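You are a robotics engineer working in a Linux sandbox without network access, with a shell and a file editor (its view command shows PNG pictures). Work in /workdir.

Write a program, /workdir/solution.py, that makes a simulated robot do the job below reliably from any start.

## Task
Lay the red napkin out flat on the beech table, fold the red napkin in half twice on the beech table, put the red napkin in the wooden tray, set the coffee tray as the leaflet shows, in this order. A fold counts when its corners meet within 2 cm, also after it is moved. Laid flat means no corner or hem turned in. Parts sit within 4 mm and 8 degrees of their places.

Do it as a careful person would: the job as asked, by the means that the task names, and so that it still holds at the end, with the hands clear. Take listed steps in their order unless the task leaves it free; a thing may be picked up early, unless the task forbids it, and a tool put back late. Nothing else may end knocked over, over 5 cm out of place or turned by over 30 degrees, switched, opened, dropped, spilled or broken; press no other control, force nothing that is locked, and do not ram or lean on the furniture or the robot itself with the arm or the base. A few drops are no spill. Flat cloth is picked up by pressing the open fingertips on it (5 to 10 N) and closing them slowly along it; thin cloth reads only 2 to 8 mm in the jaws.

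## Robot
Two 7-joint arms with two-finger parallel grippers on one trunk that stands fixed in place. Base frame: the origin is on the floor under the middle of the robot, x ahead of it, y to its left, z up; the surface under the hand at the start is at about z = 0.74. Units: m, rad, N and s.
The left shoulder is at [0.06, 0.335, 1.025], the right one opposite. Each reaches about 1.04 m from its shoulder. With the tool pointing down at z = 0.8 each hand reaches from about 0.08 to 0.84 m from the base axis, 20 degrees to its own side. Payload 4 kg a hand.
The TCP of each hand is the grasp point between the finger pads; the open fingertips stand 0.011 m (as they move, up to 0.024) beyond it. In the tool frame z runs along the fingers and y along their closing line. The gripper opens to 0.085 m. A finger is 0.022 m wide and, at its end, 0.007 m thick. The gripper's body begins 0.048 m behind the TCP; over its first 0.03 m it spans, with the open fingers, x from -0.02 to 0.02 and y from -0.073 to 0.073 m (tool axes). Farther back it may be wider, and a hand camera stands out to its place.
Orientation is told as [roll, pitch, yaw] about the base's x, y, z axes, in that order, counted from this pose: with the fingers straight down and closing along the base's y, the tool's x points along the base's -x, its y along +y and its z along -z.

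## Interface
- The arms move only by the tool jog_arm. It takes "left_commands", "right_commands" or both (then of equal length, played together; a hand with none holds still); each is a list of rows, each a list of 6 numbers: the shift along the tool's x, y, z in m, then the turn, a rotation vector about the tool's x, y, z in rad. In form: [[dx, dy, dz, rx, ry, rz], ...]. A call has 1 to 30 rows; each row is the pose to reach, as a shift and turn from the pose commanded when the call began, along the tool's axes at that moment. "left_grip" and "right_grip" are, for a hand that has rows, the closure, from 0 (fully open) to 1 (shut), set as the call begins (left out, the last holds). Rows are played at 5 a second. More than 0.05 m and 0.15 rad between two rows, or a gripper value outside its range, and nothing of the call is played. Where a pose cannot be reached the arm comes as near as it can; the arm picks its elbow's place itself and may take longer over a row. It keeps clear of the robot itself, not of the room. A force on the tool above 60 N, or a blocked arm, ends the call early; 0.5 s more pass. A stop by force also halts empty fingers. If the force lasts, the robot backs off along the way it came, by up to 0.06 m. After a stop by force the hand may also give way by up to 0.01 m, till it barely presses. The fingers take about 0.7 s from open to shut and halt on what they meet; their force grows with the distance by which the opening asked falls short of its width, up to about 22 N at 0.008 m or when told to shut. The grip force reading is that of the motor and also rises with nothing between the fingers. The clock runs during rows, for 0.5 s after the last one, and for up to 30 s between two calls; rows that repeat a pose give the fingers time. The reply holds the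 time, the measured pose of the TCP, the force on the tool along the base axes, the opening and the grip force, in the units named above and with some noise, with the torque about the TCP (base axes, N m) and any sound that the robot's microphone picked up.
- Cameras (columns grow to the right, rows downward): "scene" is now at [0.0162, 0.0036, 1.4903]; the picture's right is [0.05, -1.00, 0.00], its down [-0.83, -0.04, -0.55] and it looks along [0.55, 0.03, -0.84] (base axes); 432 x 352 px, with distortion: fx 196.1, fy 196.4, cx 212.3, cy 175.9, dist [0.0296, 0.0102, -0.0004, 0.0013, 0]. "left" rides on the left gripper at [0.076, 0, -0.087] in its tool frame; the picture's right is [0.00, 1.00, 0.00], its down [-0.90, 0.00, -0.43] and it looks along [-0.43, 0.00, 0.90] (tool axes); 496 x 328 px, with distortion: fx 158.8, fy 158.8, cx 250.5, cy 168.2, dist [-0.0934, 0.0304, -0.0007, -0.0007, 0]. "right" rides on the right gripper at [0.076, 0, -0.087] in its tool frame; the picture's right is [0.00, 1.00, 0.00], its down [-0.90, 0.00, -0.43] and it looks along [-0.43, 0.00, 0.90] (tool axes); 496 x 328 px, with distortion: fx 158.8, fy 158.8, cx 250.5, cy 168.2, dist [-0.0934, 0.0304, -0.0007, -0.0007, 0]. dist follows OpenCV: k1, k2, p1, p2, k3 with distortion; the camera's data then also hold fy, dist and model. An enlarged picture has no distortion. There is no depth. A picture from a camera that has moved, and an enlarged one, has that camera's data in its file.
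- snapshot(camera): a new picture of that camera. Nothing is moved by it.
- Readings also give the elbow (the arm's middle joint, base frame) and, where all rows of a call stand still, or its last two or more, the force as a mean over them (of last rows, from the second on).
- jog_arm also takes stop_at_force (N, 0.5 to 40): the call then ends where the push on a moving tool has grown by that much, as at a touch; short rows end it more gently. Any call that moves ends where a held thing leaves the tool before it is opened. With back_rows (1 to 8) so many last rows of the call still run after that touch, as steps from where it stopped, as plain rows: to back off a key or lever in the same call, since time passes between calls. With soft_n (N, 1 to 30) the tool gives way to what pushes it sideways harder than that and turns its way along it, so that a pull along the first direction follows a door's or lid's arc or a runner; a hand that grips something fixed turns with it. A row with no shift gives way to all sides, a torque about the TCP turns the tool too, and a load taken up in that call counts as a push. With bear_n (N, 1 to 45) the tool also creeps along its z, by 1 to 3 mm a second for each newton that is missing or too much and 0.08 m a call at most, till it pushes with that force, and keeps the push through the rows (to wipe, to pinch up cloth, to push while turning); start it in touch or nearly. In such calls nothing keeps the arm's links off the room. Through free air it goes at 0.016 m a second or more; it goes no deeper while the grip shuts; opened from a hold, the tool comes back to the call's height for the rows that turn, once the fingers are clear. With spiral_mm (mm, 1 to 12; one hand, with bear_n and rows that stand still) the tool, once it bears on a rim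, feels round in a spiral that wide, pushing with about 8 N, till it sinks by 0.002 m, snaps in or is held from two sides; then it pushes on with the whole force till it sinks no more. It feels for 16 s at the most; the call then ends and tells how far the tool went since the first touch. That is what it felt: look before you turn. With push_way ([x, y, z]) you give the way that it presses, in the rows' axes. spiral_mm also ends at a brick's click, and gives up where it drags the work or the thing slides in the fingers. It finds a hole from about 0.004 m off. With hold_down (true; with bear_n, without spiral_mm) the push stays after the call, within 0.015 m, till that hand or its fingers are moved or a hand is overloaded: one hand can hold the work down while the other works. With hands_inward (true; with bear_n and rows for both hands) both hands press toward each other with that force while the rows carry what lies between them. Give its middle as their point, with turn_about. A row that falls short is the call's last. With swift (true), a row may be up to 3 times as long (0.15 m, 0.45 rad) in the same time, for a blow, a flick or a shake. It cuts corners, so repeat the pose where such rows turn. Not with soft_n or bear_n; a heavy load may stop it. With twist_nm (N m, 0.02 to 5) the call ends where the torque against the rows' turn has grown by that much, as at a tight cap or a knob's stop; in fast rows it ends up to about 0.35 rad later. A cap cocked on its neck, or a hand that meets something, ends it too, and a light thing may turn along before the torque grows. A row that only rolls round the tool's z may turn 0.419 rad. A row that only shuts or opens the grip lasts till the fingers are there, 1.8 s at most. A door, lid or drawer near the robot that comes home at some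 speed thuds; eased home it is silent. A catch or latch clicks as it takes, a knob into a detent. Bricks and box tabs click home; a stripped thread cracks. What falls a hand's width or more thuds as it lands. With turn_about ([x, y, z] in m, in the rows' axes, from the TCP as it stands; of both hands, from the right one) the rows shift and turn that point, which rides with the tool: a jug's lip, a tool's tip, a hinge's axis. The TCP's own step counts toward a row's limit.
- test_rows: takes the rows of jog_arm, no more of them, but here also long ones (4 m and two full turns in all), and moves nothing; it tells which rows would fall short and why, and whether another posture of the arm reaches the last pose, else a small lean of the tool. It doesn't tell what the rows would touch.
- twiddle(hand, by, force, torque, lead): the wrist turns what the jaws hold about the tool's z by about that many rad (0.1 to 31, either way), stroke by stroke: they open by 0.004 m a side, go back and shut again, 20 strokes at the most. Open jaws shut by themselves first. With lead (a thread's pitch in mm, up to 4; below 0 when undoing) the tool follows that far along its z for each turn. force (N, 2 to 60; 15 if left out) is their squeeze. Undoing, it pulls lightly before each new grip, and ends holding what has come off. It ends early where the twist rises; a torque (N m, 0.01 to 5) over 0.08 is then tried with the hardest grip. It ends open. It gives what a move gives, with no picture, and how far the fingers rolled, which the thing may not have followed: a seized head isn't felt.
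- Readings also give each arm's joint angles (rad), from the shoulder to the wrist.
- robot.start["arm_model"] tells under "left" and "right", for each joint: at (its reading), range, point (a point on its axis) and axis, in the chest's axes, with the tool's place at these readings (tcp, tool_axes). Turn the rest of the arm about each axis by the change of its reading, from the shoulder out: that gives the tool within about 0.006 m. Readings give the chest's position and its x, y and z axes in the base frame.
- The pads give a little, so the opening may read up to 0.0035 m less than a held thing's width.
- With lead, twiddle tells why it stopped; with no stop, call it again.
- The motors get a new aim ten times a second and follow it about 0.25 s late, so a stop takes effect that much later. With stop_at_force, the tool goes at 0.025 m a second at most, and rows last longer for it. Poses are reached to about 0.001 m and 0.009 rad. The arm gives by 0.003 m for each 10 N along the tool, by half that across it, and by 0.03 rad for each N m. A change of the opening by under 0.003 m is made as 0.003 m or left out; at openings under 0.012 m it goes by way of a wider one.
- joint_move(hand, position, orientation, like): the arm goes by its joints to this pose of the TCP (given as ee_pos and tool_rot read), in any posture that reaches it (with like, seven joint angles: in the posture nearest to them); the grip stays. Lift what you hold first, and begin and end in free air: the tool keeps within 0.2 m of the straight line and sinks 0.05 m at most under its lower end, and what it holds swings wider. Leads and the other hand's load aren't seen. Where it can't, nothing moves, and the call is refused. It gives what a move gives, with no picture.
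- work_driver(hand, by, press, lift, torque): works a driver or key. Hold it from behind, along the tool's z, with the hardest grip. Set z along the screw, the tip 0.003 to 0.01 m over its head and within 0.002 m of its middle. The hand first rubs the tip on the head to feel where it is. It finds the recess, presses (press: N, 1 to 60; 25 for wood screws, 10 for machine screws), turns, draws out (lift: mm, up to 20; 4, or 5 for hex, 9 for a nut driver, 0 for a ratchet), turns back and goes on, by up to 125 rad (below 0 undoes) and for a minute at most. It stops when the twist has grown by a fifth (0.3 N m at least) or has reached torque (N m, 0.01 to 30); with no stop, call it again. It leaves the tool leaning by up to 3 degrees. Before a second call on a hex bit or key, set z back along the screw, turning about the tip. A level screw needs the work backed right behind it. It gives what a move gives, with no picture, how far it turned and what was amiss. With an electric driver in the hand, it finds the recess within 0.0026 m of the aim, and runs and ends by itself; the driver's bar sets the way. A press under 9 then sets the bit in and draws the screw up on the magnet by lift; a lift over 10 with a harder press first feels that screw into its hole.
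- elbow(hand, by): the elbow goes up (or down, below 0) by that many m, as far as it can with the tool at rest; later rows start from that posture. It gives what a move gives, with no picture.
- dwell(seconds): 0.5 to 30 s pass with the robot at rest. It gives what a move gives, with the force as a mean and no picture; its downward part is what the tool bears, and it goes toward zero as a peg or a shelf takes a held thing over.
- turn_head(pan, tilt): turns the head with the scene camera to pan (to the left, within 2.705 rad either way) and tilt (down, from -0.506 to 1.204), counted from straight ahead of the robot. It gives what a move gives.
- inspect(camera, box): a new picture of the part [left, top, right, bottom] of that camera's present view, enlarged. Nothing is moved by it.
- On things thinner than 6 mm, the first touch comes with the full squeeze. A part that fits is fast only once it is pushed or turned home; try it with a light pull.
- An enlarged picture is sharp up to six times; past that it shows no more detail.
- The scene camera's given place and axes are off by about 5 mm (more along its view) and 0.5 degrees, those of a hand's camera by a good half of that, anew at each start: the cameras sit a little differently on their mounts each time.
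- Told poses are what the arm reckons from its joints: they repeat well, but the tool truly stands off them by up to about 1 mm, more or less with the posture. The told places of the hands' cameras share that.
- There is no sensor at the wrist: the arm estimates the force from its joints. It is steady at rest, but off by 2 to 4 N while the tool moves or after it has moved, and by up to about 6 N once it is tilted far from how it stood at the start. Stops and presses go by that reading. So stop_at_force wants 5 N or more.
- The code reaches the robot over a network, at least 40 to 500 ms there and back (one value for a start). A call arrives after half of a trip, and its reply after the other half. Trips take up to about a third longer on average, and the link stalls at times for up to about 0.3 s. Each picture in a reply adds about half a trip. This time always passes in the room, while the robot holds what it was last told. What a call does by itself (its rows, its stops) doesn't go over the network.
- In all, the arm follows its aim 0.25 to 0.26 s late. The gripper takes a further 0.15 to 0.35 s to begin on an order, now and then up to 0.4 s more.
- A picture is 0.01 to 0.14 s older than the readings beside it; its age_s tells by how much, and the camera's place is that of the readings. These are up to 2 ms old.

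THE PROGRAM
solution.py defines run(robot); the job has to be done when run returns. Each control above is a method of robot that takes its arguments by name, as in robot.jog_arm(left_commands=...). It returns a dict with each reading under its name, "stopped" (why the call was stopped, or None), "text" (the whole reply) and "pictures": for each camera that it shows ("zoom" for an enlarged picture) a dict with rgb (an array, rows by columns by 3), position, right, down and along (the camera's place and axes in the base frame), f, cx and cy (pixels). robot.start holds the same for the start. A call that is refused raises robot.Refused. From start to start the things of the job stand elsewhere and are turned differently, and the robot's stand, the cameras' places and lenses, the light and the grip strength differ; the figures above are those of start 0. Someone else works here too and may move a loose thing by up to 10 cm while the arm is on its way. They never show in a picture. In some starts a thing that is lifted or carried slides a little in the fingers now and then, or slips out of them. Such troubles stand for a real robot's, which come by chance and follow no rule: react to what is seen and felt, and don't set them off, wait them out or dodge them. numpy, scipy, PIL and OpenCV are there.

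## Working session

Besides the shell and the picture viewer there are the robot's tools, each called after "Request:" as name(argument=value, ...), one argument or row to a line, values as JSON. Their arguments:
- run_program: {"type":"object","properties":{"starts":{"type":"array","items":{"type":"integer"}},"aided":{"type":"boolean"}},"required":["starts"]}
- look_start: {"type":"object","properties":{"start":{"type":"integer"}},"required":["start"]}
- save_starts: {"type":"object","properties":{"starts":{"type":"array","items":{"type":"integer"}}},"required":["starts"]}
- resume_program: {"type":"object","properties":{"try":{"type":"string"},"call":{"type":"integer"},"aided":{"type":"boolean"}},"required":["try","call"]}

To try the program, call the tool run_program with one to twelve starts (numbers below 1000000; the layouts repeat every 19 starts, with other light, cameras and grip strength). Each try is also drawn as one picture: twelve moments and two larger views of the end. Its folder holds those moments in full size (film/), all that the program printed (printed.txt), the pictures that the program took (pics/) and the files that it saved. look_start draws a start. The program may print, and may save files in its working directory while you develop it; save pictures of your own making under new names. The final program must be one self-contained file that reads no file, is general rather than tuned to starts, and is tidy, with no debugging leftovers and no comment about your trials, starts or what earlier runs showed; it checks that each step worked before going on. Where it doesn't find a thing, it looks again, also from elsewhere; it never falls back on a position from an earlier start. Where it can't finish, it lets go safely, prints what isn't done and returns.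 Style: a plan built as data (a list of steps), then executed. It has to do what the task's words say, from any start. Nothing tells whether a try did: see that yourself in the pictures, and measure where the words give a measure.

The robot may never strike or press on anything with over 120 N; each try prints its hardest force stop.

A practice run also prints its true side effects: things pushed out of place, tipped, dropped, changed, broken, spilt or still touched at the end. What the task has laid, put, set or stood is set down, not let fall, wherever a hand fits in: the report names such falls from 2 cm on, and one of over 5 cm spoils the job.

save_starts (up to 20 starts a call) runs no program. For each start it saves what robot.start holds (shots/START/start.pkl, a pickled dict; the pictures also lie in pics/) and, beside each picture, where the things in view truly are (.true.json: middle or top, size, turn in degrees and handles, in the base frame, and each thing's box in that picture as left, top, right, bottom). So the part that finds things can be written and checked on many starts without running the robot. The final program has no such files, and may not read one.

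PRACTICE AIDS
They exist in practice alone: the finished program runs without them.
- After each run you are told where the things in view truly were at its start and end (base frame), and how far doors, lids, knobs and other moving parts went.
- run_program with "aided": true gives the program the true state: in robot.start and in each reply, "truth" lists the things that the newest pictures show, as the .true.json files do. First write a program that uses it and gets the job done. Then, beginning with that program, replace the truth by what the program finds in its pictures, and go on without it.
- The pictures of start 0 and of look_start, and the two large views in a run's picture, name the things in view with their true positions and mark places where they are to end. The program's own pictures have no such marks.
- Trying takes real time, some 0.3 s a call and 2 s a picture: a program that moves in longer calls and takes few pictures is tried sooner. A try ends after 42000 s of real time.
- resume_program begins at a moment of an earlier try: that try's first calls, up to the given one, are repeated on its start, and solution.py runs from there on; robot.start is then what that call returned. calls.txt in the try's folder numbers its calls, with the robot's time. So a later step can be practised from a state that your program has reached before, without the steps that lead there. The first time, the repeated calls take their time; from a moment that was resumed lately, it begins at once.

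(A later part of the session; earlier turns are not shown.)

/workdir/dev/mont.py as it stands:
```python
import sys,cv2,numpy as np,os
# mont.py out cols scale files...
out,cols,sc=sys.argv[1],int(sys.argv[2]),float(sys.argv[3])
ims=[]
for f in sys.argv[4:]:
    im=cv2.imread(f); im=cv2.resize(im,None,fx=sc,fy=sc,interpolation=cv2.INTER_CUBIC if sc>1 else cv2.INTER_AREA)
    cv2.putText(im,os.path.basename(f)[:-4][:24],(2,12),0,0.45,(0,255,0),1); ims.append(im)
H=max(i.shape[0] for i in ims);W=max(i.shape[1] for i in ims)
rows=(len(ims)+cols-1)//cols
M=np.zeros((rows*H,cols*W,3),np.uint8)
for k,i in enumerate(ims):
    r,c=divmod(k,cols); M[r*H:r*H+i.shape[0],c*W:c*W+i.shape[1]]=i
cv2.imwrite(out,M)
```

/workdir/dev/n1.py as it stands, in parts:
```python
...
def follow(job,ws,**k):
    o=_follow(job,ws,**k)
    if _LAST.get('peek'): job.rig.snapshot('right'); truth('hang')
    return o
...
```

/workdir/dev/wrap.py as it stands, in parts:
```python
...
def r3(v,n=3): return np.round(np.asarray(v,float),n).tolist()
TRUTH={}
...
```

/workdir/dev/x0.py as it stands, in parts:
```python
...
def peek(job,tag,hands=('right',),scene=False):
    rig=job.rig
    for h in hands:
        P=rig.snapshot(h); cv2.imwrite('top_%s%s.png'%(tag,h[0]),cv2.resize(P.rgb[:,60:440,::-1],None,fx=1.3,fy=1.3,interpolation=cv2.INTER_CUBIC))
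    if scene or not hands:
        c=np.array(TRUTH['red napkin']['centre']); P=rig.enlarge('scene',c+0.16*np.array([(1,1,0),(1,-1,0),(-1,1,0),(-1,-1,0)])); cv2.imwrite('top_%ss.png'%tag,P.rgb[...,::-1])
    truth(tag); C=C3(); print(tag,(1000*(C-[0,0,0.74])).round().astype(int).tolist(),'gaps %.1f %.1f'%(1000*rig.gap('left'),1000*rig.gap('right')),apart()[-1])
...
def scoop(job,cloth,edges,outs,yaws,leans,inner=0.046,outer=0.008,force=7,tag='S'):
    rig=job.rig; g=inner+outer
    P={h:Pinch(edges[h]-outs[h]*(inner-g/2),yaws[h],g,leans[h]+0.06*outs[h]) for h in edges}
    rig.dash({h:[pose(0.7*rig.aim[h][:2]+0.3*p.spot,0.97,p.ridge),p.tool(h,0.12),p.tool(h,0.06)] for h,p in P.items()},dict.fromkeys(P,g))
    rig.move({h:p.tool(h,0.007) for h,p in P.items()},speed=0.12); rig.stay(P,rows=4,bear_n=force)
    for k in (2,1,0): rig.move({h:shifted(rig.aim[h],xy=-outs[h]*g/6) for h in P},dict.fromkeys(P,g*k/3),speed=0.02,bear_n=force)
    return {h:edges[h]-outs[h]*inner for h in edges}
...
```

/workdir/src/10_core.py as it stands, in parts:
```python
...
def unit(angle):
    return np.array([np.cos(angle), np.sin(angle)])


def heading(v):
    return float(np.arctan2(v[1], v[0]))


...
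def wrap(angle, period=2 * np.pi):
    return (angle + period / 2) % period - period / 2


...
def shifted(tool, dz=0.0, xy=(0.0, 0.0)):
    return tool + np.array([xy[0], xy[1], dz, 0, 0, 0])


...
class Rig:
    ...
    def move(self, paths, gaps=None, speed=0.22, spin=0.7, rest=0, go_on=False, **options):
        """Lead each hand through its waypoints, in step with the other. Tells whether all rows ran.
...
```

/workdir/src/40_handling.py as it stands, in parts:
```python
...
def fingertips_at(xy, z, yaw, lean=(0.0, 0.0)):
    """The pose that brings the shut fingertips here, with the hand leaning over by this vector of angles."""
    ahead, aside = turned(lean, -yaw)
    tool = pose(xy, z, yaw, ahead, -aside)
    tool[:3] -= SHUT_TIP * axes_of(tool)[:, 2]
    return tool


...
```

```bash
cd /workdir; cat dev/mk.sh dev/wrap.py dev/x0.py dev/x1.py dev/n1.py; cat runs/020_start33/log.txt; tail -40 runs/020_start33/calls.txt | cut -c1-200
```

```text
#!/bin/bash
# mk.sh experiment.py
cd /workdir; cat src/[1-8]*.py dev/wrap.py dev/wrapc.py dev/draw.py "$1" > solution.py; python3 -m py_compile solution.py && python3 -m pyflakes solution.py 2>/dev/null | grep -v redefinition | head


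# ================================================================ development harness
import time as _time, pickle as _pickle, traceback as _tb
_LOG=open('log.txt','a')
def log(*a): print(' '.join(map(str,a)).replace(', ',',').replace('-0.0,','0,').replace('0.0,','0,').replace('[0.','[.').replace(',0.',',.').replace('-0.','-.'),file=_LOG,flush=True)
def r3(v,n=3): return np.round(np.asarray(v,float),n).tolist()
TRUTH={}
class Spy:
    def __init__(s,robot):
        s.r=robot; s.Refused=robot.Refused; s.n=0; s.start=robot.start; s.note(s.start)
        if 'left_ee_pos' not in s.start: s.start=s.dwell(seconds=0.5)
    def note(s,o):
        for t in (o.get('truth') or []): TRUTH[t['name']]=t
    def __getattr__(s,name):
        f=getattr(s.r,name)
        def call(**k):
            t=_time.time(); o=f(**k); s.n+=1; s.note(o)
            if name in('snapshot','inspect'): log('#%d'%s.n,name,k.get('camera')); return o
            hs=[h for h in HANDS if h+'_commands' in k or k.get('hand')==h]
            opts={a:b for a,b in k.items() if not a.endswith('commands') and a not in('like',)}
            log('#%d'%s.n,name[:4],len(k.get(hs[0]+'_commands',[])) if hs else '',{a:(round(b,2) if isinstance(b,float) else b) for a,b in opts.items()},'t',o.get('time'),o.get('stopped') or '',
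                *['%s %s %s F%s gap %s q%s'%(h[0].upper(),r3(o[h+'_ee_pos']),r3(o[h+'_tool_rot'],2),r3(o[h+'_contact_force'],0),o[h+'_finger_gap'],r3(o[h+'_joint angles'],1)) for h in hs if h+'_ee_pos' in o])
            ex=[l for l in o['text'].split('\n') if l and not l.startswith(('left_','right_','time','chest','head','left joints','right joints'))]
            if ex: log('    ',ex)
            return o
        return call
def ip(p): return tuple(int(round(float(v))) for v in p)
_PIC=[0]; _LAST={}; LIMIT=[1e9]
class TimeUp(Exception): pass
def save_cloth(c,tag,pinches=()):
    n=TRUTH.get('red napkin'); o=draw_cloth(c,n and n['own_corners'],'%s %s'%(tag,n['lies_open'] if n else ''))
    for h,p in pinches:
        col=(0,255,0) if h=='left' else (255,255,0); a=unit(p.ridge); b=unit(p.ridge+np.pi/2)*p.opening/2
        for sg in(1,-1): cv2.line(o,ip(c.view.pixel(p.spot+sg*b-0.011*a)),ip(c.view.pixel(p.spot+sg*b+0.011*a)),col,3)
    cv2.imwrite('top_%s.png'%tag,o)
def apart():
    C=np.array(TRUTH['red napkin']['own_corners']); return sorted(int(1000*length(a[:2]-b[:2])) for a,b in itertools.combinations(C,2))
def truth(tag):
    n=TRUTH.get('red napkin')
    if n: log('TRUE',tag,n['lies_open'],n['top_z'],n['own_corners'],apart())
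_look=look_at_napkin
def look_at_napkin(job):
    c=_look(job); _PIC[0]+=1; _LAST['tag']='%02d'%_PIC[0]
    log('LOOK',_LAST['tag'],'call',job.rig.robot.n,'t',job.rig.reply['time'],'area %.3f hem %.2f'%(c.area/NAPKIN**2,c.hem.mean()),'sides',r3(c.sides()),'bulge %.3f'%c.bulge(),'corners',[(r3(k.xy),round(k.score,2),k.parity) for k in c.corners])
    truth(_LAST['tag']); save_cloth(c,_LAST['tag'])
    if job.rig.reply['time']>LIMIT[0] or job.misses>5: raise TimeUp()
    return c
_approach=approach
def approach(job,cloth,pinches):
    log('TAKE',{h:(('corner' if getattr(p,'corner',None) else 'hem' if getattr(p,'hems',None) else 'fold'),r3(p.spot),round(np.degrees(p.ridge)),round(p.opening,3)) for h,p in pinches.items()})
    save_cloth(cloth,_LAST['tag'],pinches.items()); before={h:p.spot.copy() for h,p in pinches.items()}
    o=_approach(job,cloth,pinches); log('NEAR',o,{h:r3(1000*(p.spot-before[h]),1) for h,p in pinches.items()}); return o
_shift_to=Cloth.shift_to
def shift_to(self,other,xy):
    o=_shift_to(self,other,xy); log('  like %.2f'%o[1]); return o
Cloth.shift_to=shift_to
_plan=plan_spread
def plan_spread(job,cloth,one_handed):
    t=_time.process_time(); s=_plan(job,cloth,one_handed)
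    log('PLAN n',len(s.holds),'by_corners',s.by_corners,'way',s.way,'turn %.2f span %.3f widest %.3f cost %.2f cpu %.1f'%(s.turn,s.span,s.widest,s.cost,_time.process_time()-t)); return s
X=np.array([1.0,0]); Y=np.array([0,1.0])
def C3(): return np.array(TRUTH['red napkin']['own_corners'])
def peek(job,tag,hands=('right',),scene=False):
    rig=job.rig
    for h in hands:
        P=rig.snapshot(h); cv2.imwrite('top_%s%s.png'%(tag,h[0]),cv2.resize(P.rgb[:,60:440,::-1],None,fx=1.3,fy=1.3,interpolation=cv2.INTER_CUBIC))
    if scene or not hands:
        c=np.array(TRUTH['red napkin']['centre']); P=rig.enlarge('scene',c+0.16*np.array([(1,1,0),(1,-1,0),(-1,1,0),(-1,-1,0)])); cv2.imwrite('top_%ss.png'%tag,P.rgb[...,::-1])
    truth(tag); C=C3(); print(tag,(1000*(C-[0,0,0.74])).round().astype(int).tolist(),'gaps %.1f %.1f'%(1000*rig.gap('left'),1000*rig.gap('right')),apart()[-1])
def setup(robot):
    job=Job(Spy(robot)); log('START',_time.time()); rig=job.rig
    rig.camera_error['left'][:3]=(-.0008,-.0005,.0048); rig.camera_error['right'][:3]=(-.001,.0002,-.0033); rig.camera_error['scene'][:3]=(-.010,0,0)
    room=job.room=Room.__new__(Room); room.front,room.left=0.206,0.546
    room.things={'crockery tray':Box((.528,-.398),np.radians(-76),(.27,.19)),'wooden tray':Box((.376,.39),np.radians(-104),(.245,.245)),'leaflet':Box((.741,-.134),np.radians(-80),(.42,.2)),'coffee tray':Box((.304,-.362),np.radians(-84),(.25,.15))}
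    rig.snapshot('scene')
    if 'wooden tray' in TRUTH: room.things['wooden tray'].centre=np.array(TRUTH['wooden tray']['centre'][:2])
    return job
def strip():
    C=C3()[:,:2]; o=np.argsort(C[:,1]); R,L=C[o[:2]].mean(0),C[o[2:]].mean(0); line=direction(L-R); return L,R,line,turned(line,-np.pi/2)
def scoop(job,cloth,edges,outs,yaws,leans,inner=0.046,outer=0.008,force=7,tag='S'):
    rig=job.rig; g=inner+outer
    P={h:Pinch(edges[h]-outs[h]*(inner-g/2),yaws[h],g,leans[h]+0.06*outs[h]) for h in edges}
    rig.dash({h:[pose(0.7*rig.aim[h][:2]+0.3*p.spot,0.97,p.ridge),p.tool(h,0.12),p.tool(h,0.06)] for h,p in P.items()},dict.fromkeys(P,g))
    rig.move({h:p.tool(h,0.007) for h,p in P.items()},speed=0.12); rig.stay(P,rows=4,bear_n=force)
    for k in (2,1,0): rig.move({h:shifted(rig.aim[h],xy=-outs[h]*g/6) for h in P},dict.fromkeys(P,g*k/3),speed=0.02,bear_n=force)
    return {h:edges[h]-outs[h]*inner for h in edges}
def run(robot):
    job=setup(robot)
    try: body(job)
    except Exception: log(_tb.format_exc()); print(_tb.format_exc()[-400:])
    log('END',_time.time())
def quarter(job,guess):
    cloth=look_at_napkin(job); middle,forward,leftward=axes_across(cloth)
    out=max((forward,-forward,leftward,-leftward),key=lambda v:v@guess)
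    return cloth,cloth.edge_towards(middle,out),out
def hang(job,guess,centre,way,floor,tag,inner=0.046,yaw=None,back=0.0):
    rig=job.rig; cloth,edge,out=quarter(job,guess)
    yaw=np.pi/2+wrap(heading(out),np.pi) if yaw is None else yaw
    if yaw<0.8: yaw+=np.pi
    tip=scoop(job,cloth,{'left':edge},{'left':out},{'left':yaw},{'left':np.zeros(2)},inner=inner)['left']; peek(job,tag+'1',('left',))
    follow(job,[{'left':fingertips_at(tip-b*out,z,yaw)} for b,z in((0.02,0.80),(0.06,0.875))],speed=0.15,rest=1); peek(job,tag+'2',())
    yaw+=wrap(heading(way)-heading(out))
    follow(job,[{'left':within_reach('left',fingertips_at(centre+a*way,z,yaw))} for a,z in((-0.16,0.875),(-0.15,0.85),(-0.08,0.815),(-0.02,0.785),(0.025,floor+0.007))],speed=0.12,spin=0.5,rest=1)
    peek(job,tag+'3',('left',))
    rig.stay(['left'],rows=2,bear_n=4)
    for gap in (0.018,0.036,0.054): rig.move({'left':shifted(rig.aim['left'],xy=(0.009-back)*way)},{'left':gap},speed=0.025,go_on=True,bear_n=4)
    rig.move({'left':shifted(rig.aim['left'],0.1)},speed=0.12,go_on=True); peek(job,tag+'4',('left',))
def iron(job,edge,line,yaw,tag,z=0.749):
    rig=job.rig; h='left'
    rig.dash({h:fingertips_at(edge-0.062*line,0.81,yaw)},{h:0.0})
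    rig.move({h:[fingertips_at(edge-0.062*line,z,yaw),fingertips_at(edge-0.014*line,z,yaw)]},speed=0.08,rest=1); peek(job,tag+'1',(h,))
    rig.stay([h],rows=5,bear_n=8); peek(job,tag+'2',(h,))
    rig.move({h:shifted(rig.aim[h],0.1)},speed=0.15); peek(job,tag+'3',(h,))
def body(job):
    iron(job,np.array([0.357,0.148]),Y,np.pi,'I')
    t=TRUTH['wooden tray']; way=-unit(np.pi/2+wrap(np.radians(t['yaw']),np.pi/2))
    hang(job,-Y,np.array(t['centre'][:2]),way,0.745,'T')
SPREADS=30
FOLD2=(0.064,0.016,10)
VARIANTS=[(0.064,0.016,10),(0.072,0.0245,10),(0.072,0.008,10)]
_slip=slip_off
_follow=follow
def follow(job,ws,**k):
    o=_follow(job,ws,**k)
    if _LAST.get('peek'): job.rig.snapshot('right'); truth('hang')
    return o
def run(robot):
    global FOLD2
    job=Job(Spy(robot)); log('START',_time.time()); LIMIT[0]=340
    k=int(1000*TRUTH['red napkin']['centre'][0]) if TRUTH else 0
    try:
        survey(job); log('ROOM',job.room.front,job.room.left,{n:(r3(b.centre),round(np.degrees(b.yaw))) for n,b in job.room.things.items()},{c:r3(1000*e,1) for c,e in job.rig.camera_error.items()})
        make_room(job); log('SIDES',job.room.free_sides())
        for rnd in range(5):
            FOLD2=VARIANTS[(k+rnd)%3]
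            try:
                flatten(job); log('STEP flat'); print('flat',int(job.rig.reply['time']),TRUTH.get('red napkin',{}).get('lies_open'),end='; ')
                fold_once(job); log('STEP fold1'); print('fold1',apart()[:2],end='; ')
            except StepFailed as e:
                log('FAILED',e); print(e,end='; '); continue
            _LAST['peek']=True
            try: fold_again(job); ok=True
            except StepFailed as e: log('FAILED',e); ok=False
            _LAST['peek']=False
            log('STEP fold2',FOLD2); print('fold2',FOLD2[:2],ok,apart()[-1],end='; ')
            try:
                square_up(job); log('STEP square'); print('square',apart()[-1],end='; ')
                if job.rig.reply['time']>215:
                    put_away(job); job.park(-0.3,0.0); job.rig.enlarge('scene',at_height(job.room.things['wooden tray'].corners(),0.75)); truth('tray'); print('tray',apart()[-1],end='; ')
                    return_wooden_tray(job); truth('end'); break
            except StepFailed as e: log('FAILED',e); print(e,end='; ')
    except TimeUp: print('time up')
    except StepFailed as e: print(e)
    except Exception: log(_tb.format_exc()); print(_tb.format_exc()[-300:])
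    log('END',_time.time())
START 1798683177.2973728
#1 snapshot scene
#2 jog_ 3 {'swift': True,'left_grip': 1.0} t 164.4  L [.357,.086,.835] [0,0,-3.14] F[0,1.0,1.0] gap 0.0 q[1.5,.9,1.4,2.0,-1.0,1.2,.4]
#3 jog_ 8 {} t 166.6  L [.357,.134,.773] [.01,0,-3.14] F[-1.0,2.0,3.0] gap 0.0 q[1.4,1.0,1.3,2.2,-1.2,1.1,.6]
#4 snapshot left
TRUE I1 0.26 0.758 [[.289,.149,.743],[.288,.154,.742],[.283,.149,.742],[.283,.148,.741]] [1,5,6,6,7,7]
#5 jog_ 5 {'bear_n': 8} t 168.3  L [.357,.134,.768] [0,0,-3.14] F[0,1.0,4.0] gap 0.0 q[1.4,1.0,1.3,2.2,-1.2,1.1,.6]
#6 snapshot left
TRUE I2 0.26 0.757 [[.289,.149,.743],[.288,.154,.742],[.283,.149,.742],[.283,.148,.741]] [1,5,6,6,7,7]
#7 jog_ 4 {} t 169.9  L [.357,.134,.868] [.01,0,-3.14] F[-1.0,0,.0] gap 0.0 q[1.5,.8,1.5,2.1,-.9,1.2,.4]
#8 snapshot left
TRUE I3 0.26 0.757 [[.29,.149,.743],[.288,.154,.742],[.283,.149,.742],[.283,.147,.741]] [2,5,7,7,7,8]
#9 jog_ 6 {'swift': True} t 172.4  L [.42,.3,1.021] [0,0,1.57] F[0,-3.0,2.0] gap 0.0 q[.6,.2,.6,1.8,-.1,1.2,1.6] R [.42,-.29,1.02] [0,0,-1.57] F[-1.0,0,.0] gap 0.0201 q[-.8,.4,-1.3,1.7,.4,1.3,1.0]
#10 inspect scene
LOOK 01 call 10 t 172.4 area 0.247 hem 0.45 sides [.143,.139,.146,.141] bulge 0.005 corners []
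TRUE 01 0.26 0.757 [[.29,.149,.743],[.288,.154,.742],[.283,.149,.742],[.283,.147,.741]] [2,5,7,7,7,8]
#11 jog_ 9 {'swift': True,'left_grip': 0.36} t 175.6  L [.352,.023,.82] [-.06,0,3.13] F[0,-1.0,1.0] gap 0.0541 q[1.5,.9,1.2,1.9,-.9,1.1,.0]
#12 jog_ 3 {} t 176.8  L [.352,.023,.767] [-.06,0,3.13] F[0,0,1.0] gap 0.0541 q[1.5,1.0,1.1,1.9,-1.0,1.0,.1]
#13 jog_ 4 {'bear_n': 7} t 178.1  L [.353,.023,.762] [-.06,0,3.13] F[-1.0,0,2.0] gap 0.0541 q[1.5,1.0,1.1,1.9,-1.0,1.0,.1]
#14 jog_ 3 {'bear_n': 7,'left_grip': 0.58} t 179.5  L [.354,.03,.764] [-.05,0,3.13] F[-1.0,-3.0,5.0] gap 0.0363 q[1.5,1.0,1.1,1.9,-1.0,1.0,.1]
#15 jog_ 3 {'bear_n': 7,'left_grip': 0.79} t 181.1  L [.354,.041,.766] [-.06,0,3.13] F[0,0,11.0] gap 0.0185 q[1.5,1.0,1.1,2.0,-1.0,.9,.1]
#16 jog_ 3 {'bear_n': 7,'left_grip': 1.0} t 183.0  L [.353,.05,.766] [-.06,0,3.13] F[1.0,-1.0,5.0] gap 0.0079 q[1.5,.9,1.1,2.0,-1.0,.9,.2]
#17 snapshot left
TRUE T1 0.21 0.776 [[.284,.146,.744],[.282,.154,.742],[.279,.149,.742],[.279,.147,.741]] [2,5,5,5,7,8]
#18 jog_ 7 {} t 185.1  L [.353,.112,.897] [-.01,0,3.14] F[0,-1.0,-1.0] gap 0.0026 q[1.5,.6,1.3,2.0,-.7,1.1,.1]
#19 inspect scene
TRUE T2 0.09 0.906 [[.276,.129,.788],[.284,.126,.764],[.299,.092,.761],[.308,.092,.757]] [8,9,37,41,43,48]
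#20 jog_ 30 {} t 191.7  L [.371,.379,.786] [0,0,2.92] F[0,0,.0] gap 0.0026 q[.5,.7,.9,2.3,-.9,.6,1.4]
#21 jog_ 2 {} t 192.7  L [.368,.364,.776] [0,0,2.92] F[0,1.0,3.0] gap 0.0026 q[.5,.7,.8,2.3,-1.0,.6,1.4]
#22 snapshot left
TRUE T3 0.22 0.785 [[.317,.469,.747],[.328,.486,.746],[.314,.483,.746],[.378,.471,.746]] [14,14,20,52,61,65]
#23 jog_ 2 {'bear_n': 4} t 193.7  L [.368,.364,.775] [0,0,2.92] F[0,0,3.0] gap 0.0026 q[.5,.7,.8,2.3,-1.0,.6,1.4]
#24 jog_ 2 {'bear_n': 4,'left_grip': 0.79} t 195.2  L [.366,.355,.775] [0,0,2.92] F[0,0,3.0] gap 0.0182 q[.5,.7,.8,2.3,-1.0,.6,1.3]
#25 jog_ 2 {'bear_n': 4,'left_grip': 0.58} t 196.6  L [.364,.347,.774] [0,0,2.92] F[-1.0,0,1.0] gap 0.0356 q[.5,.7,.8,2.3,-1.0,.6,1.3]
#26 jog_ 2 {'bear_n': 4,'left_grip': 0.36} t 197.6  L [.362,.338,.774] [0,0,2.92] F[0,0,1.0] gap 0.0535 q[.6,.7,.8,2.3,-1.0,.5,1.3]
#27 jog_ 5 {} t 199.1  L [.361,.338,.873] [0,0,2.92] F[-1.0,0,1.0] gap 0.0535 q[.9,.4,1.2,2.2,-.6,.8,.9]
#28 snapshot left
TRUE T4 0.25 0.775 [[.316,.467,.747],[.328,.484,.746],[.314,.481,.746],[.377,.468,.746]] [14,14,20,51,61,64]
END 1798683693.19187
95 154.6 s snapshot
96 154.7 s inspect
97 157.0 s jog_arm
98 157.0 s snapshot
99 158.2 s jog_arm
100 159.4 s jog_arm
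101 159.4 s snapshot
102 160.8 s jog_arm
103 160.9 s snapshot
104 162.1 s jog_arm
105 162.2 s snapshot
106 162.2 s inspect
107 162.3 s snapshot
108 164.4 s jog_arm
109 166.6 s jog_arm
110 166.7 s snapshot
111 168.3 s jog_arm
112 168.3 s snapshot
113 169.9 s jog_arm
114 169.9 s snapshot
115 172.4 s jog_arm
116 172.4 s inspect
117 175.6 s jog_arm
118 176.8 s jog_arm
119 178.1 s jog_arm
120 179.5 s jog_arm
121 181.1 s jog_arm
122 183.0 s jog_arm
123 183.1 s snapshot
124 185.1 s jog_arm
125 185.1 s inspect
126 191.7 s jog_arm
127 192.7 s jog_arm
128 192.7 s snapshot
129 193.7 s jog_arm
130 195.2 s jog_arm
131 196.6 s jog_arm
132 197.6 s jog_arm
133 199.1 s jog_arm
134 199.2 s snapshot
```

```bash
cd /workdir; cat > dev/x1.py <<'EOF'
def tow(job,K,left,fwd,tag,aside=0.02,z=0.79,inner=0.046):
    rig=job.rig; h='left'; yaw=heading(fwd)+np.pi
    tip=scoop(job,None,{h:K+aside*fwd},{h:left},{h:yaw},{h:np.zeros(2)},inner=inner)[h]; peek(job,tag+'1',(h,))
    t=TRUTH['wooden tray']; c=np.array(t['centre'][:2]); ty=wrap(np.radians(t['yaw']),np.pi/2)
    diag=heading(left)+np.pi/4
    last=np.pi/2+ty+0.3
    end=c+0.058*unit(last)
    mid=end-0.2*unit(last)
    print('path',r3(tip),r3(mid),r3(end))
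    follow(job,[{h:fingertips_at(tip+0.03*left,z-0.01,yaw-0.15)},{h:fingertips_at(mid,z,yaw+last-diag)}],speed=0.1,spin=0.5,rest=1); peek(job,tag+'2',(h,))
    yaw+=last-diag
    follow(job,[{h:fingertips_at(end-0.1*unit(last),z,yaw)}],speed=0.1,rest=1); peek(job,tag+'3',(h,))
    follow(job,[{h:fingertips_at(end-0.04*unit(last),z-0.015,yaw)},{h:fingertips_at(end,0.756,yaw)}],speed=0.1,rest=1); peek(job,tag+'4',(h,))
    out=unit(yaw-np.pi/2)
    for gap in (0.018,0.036,0.054): rig.move({h:shifted(rig.aim[h],xy=0.009*out)},{h:gap},speed=0.025,go_on=True)
    peek(job,tag+'5',(h,))
    rig.move({h:shifted(rig.aim[h],0.1)},speed=0.12,go_on=True); peek(job,tag+'6',(h,))
def body(job):
    tow(job,np.array([0.286,0.15]),Y,X,'T')
EOF
cat dev/x0.py dev/x1.py > /tmp/x.py; dev/mk.sh /tmp/x.py
```

```text
(no output)
```

Request:
resume_program(
  try="020_start33",
  call=114,
  aided=true,
)

```text
start 33: the program ran to its end; ended at 191 s after 20 calls; force stops 0; side effects: guest basket was pushed out of place; picture: runs/021_start33/film.png
truly, at the start (base frame, m): red napkin middle [0.363, -0.114, 0.758], its own corners [[0.373, -0.104, 0.741], [0.487, -0.116, 0.742], [0.338, -0.164, 0.773], [0.219, -0.091, 0.741]], 27% lying open; beech table top [0.6, -0.07, 0.74], turned -90.0 degrees; wooden tray inside top [0.376, 0.291, 0.745], turned -103.0 degrees; copper coffee tray middle [0.303, -0.367, 0.745], turned -84.0 degrees; coffee saucer middle [0.543, -0.323, 0.754], turned -75.0 degrees; small water tumbler middle [0.443, -0.32, 0.78], turned -75.0 degrees; brass sweet dish middle [0.468, -0.398, 0.757], turned -75.0 degrees; lemon cologne bottle middle [0.502, -0.451, 0.784], turned -75.0 degrees; guest cup middle [0.618, -0.442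, 0.772], turned -17.0 degrees; domed dish lid middle [0.498, -0.513, 0.767], turned -75.0 degrees; crockery tray middle [0.526, -0.402, 0.744], turned -75.0 degrees; coffee tray leaflet middle [0.737, -0.135, 0.873], turned -81.0 degrees; wooden tray middle [0.376, 0.291, 0.754], turned -103.0 degrees
truly, at the end (base frame, m): red napkin middle [0.382, 0.393, 0.751], its own corners [[0.381, 0.481, 0.749], [0.38, 0.485, 0.746], [0.371, 0.478, 0.749], [0.372, 0.481, 0.746]], 23% lying open; beech table top [0.6, -0.07, 0.74], turned -90.0 degrees; wooden tray inside top [0.376, 0.391, 0.745], turned -104.0 degrees; copper coffee tray middle [0.303, -0.367, 0.745], turned -84.0 degrees; coffee saucer middle [0.543, -0.323, 0.754], turned -75.0 degrees; small water tumbler middle [0.443, -0.32, 0.78], turned -75.0 degrees; brass sweet dish middle [0.468, -0.398, 0.757], turned -75.0 degrees; lemon cologne bottle middle [0.502, -0.451, 0.784], turned -75.0 degrees; guest cup middle [0.618, -0.442, 0.772], turned -17.0 degrees; domed dish lid middle [0.498, -0.513, 0.767], turned -75.0 degrees; wooden tray middle [0.376, 0.391, 0.754], turned -104.0 degrees; crockery tray middle [0.526, -0.402, 0.744], turned -75.0 degrees; coffee tray leaflet middle [0.737, -0.135, 0.873], turned -81.0 degrees
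T1 [[291, 107, 12], [288, 107, 4], [285, 106, 6], [284, 107, 0]] gaps 6.3 20.1 7
path [0.306, 0.104] [0.385, 0.246] [0.371, 0.446]
T2 [[375, 257, 58], [373, 259, 50], [371, 261, 52], [369, 262, 44]] gaps 5.0 20.1 7
T3 [[368, 356, 58], [366, 358, 50], [363, 360, 52], [362, 362, 44]] gaps 5.0 20.1 8
T4 [[361, 456, 24], [359, 458, 16], [357, 460, 18], [355, 461, 10]] gaps 5.0 20.1 7
T5 [[381, 481, 9], [380, 485, 6], [371, 478, 9], [372, 481, 6]] gaps 54.1 20.1 11
T6 [[381, 481, 9], [380, 485, 6], [371, 478, 9], [372, 481, 6]] gaps 54.1 20.1 11
```

```bash
cd /workdir; python3 dev/mont.py /tmp/m0.png 3 1.2 runs/021_start33/top_T{1,2,3,4,5,6}l.png; cat runs/021_start33/log.txt | cut -c1-220
```

```text
START 1798684108.637139
#1 snapshot scene
#2 jog_ 5 {'swift': True,'left_grip': 0.36} t 171.7  L [.306,.133,.82] [.06,0,3.14] F[0,1.0,2.0] gap 0.0541 q[1.5,.9,1.4,2.3,-1.1,1.1,.6]
#3 jog_ 3 {} t 172.8  L [.306,.132,.767] [.06,0,3.14] F[-1.0,2.0,2.0] gap 0.0541 q[1.5,1.0,1.3,2.3,-1.3,1.0,.7]
#4 jog_ 4 {'bear_n': 7} t 174.2  L [.305,.132,.764] [.06,0,3.14] F[-1.0,1.0,2.0] gap 0.0541 q[1.4,1.0,1.3,2.3,-1.3,1.0,.8]
#5 jog_ 3 {'bear_n': 7,'left_grip': 0.58} t 175.4  L [.306,.124,.764] [.06,0,3.14] F[-1.0,3.0,5.0] gap 0.036 q[1.5,1.0,1.3,2.3,-1.3,1.0,.7]
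#6 jog_ 3 {'bear_n': 7,'left_grip': 0.79} t 176.5  L [.306,.114,.766] [.07,0,3.14] F[0,0,11.0] gap 0.0172 q[1.5,1.0,1.3,2.3,-1.3,1.0,.7]
#7 jog_ 3 {'bear_n': 7,'left_grip': 1.0} t 178.2  L [.306,.106,.766] [.06,0,-3.14] F[-1.0,3.0,8.0] gap 0.0063 q[1.5,1.0,1.3,2.3,-1.3,1.0,.6]
#8 snapshot left
TRUE T1 0.23 0.767 [[.291,.107,.752],[.288,.107,.744],[.285,.106,.746],[.284,.107,.74]] [1,3,3,4,6,7]
#9 jog_ 11 {} t 181.2  L [.385,.246,.812] [0,0,2.43] F[-1.0,-1.0,2.0] gap 0.005 q[1.1,.8,1.3,2.2,-1.0,.9,1.5]
#10 snapshot left
TRUE T2 0.19 0.814 [[.375,.257,.798],[.373,.259,.79],[.371,.261,.792],[.369,.262,.784]] [2,2,2,5,5,7]
#11 jog_ 6 {} t 183.1  L [.378,.346,.812] [0,0,2.43] F[0,-1.0,1.0] gap 0.005 q[.8,.8,1.2,2.3,-1.0,.9,1.9]
#12 snapshot left
TRUE T3 0.2 0.813 [[.368,.356,.798],[.366,.358,.79],[.363,.36,.792],[.362,.362,.784]] [2,2,3,5,6,8]
#13 jog_ 8 {} t 185.3  L [.37,.445,.778] [0,0,2.43] F[0,-2.0,.0] gap 0.005 q[.4,.8,1.1,2.3,-1.1,.8,2.2]
#14 snapshot left
TRUE T4 0.21 0.78 [[.361,.456,.764],[.359,.458,.756],[.357,.46,.758],[.355,.461,.75]] [2,2,2,5,5,7]
#15 jog_ 2 {'left_grip': 0.79} t 186.4  L [.376,.452,.778] [0,0,2.43] F[-2.0,-1.0,1.0] gap 0.0182 q[.4,.8,1.1,2.2,-1.1,.8,2.2]
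#16 jog_ 2 {'left_grip': 0.58} t 187.8  L [.382,.459,.778] [0,0,2.43] F[-1.0,1.0,1.0] gap 0.036 q[.3,.8,1.1,2.2,-1.1,.8,2.2]
#17 jog_ 2 {'left_grip': 0.36} t 188.8  L [.389,.466,.778] [0,0,2.43] F[-1.0,0,3.0] gap 0.0541 q[.3,.8,1.1,2.2,-1.1,.9,2.2]
#18 snapshot left
TRUE T5 0.23 0.768 [[.381,.481,.749],[.38,.485,.746],[.371,.478,.749],[.372,.481,.746]] [3,4,8,9,10,11]
#19 jog_ 5 {} t 190.6  L [.389,.466,.878] [0,0,2.43] F[1.0,1.0,2.0] gap 0.0541 q[.5,.7,1.4,2.1,-.8,1.0,2.0]
#20 snapshot left
TRUE T6 0.23 0.768 [[.381,.481,.749],[.38,.485,.746],[.371,.478,.749],[.372,.481,.746]] [3,4,8,9,10,11]
END 1798684513.1501226
```

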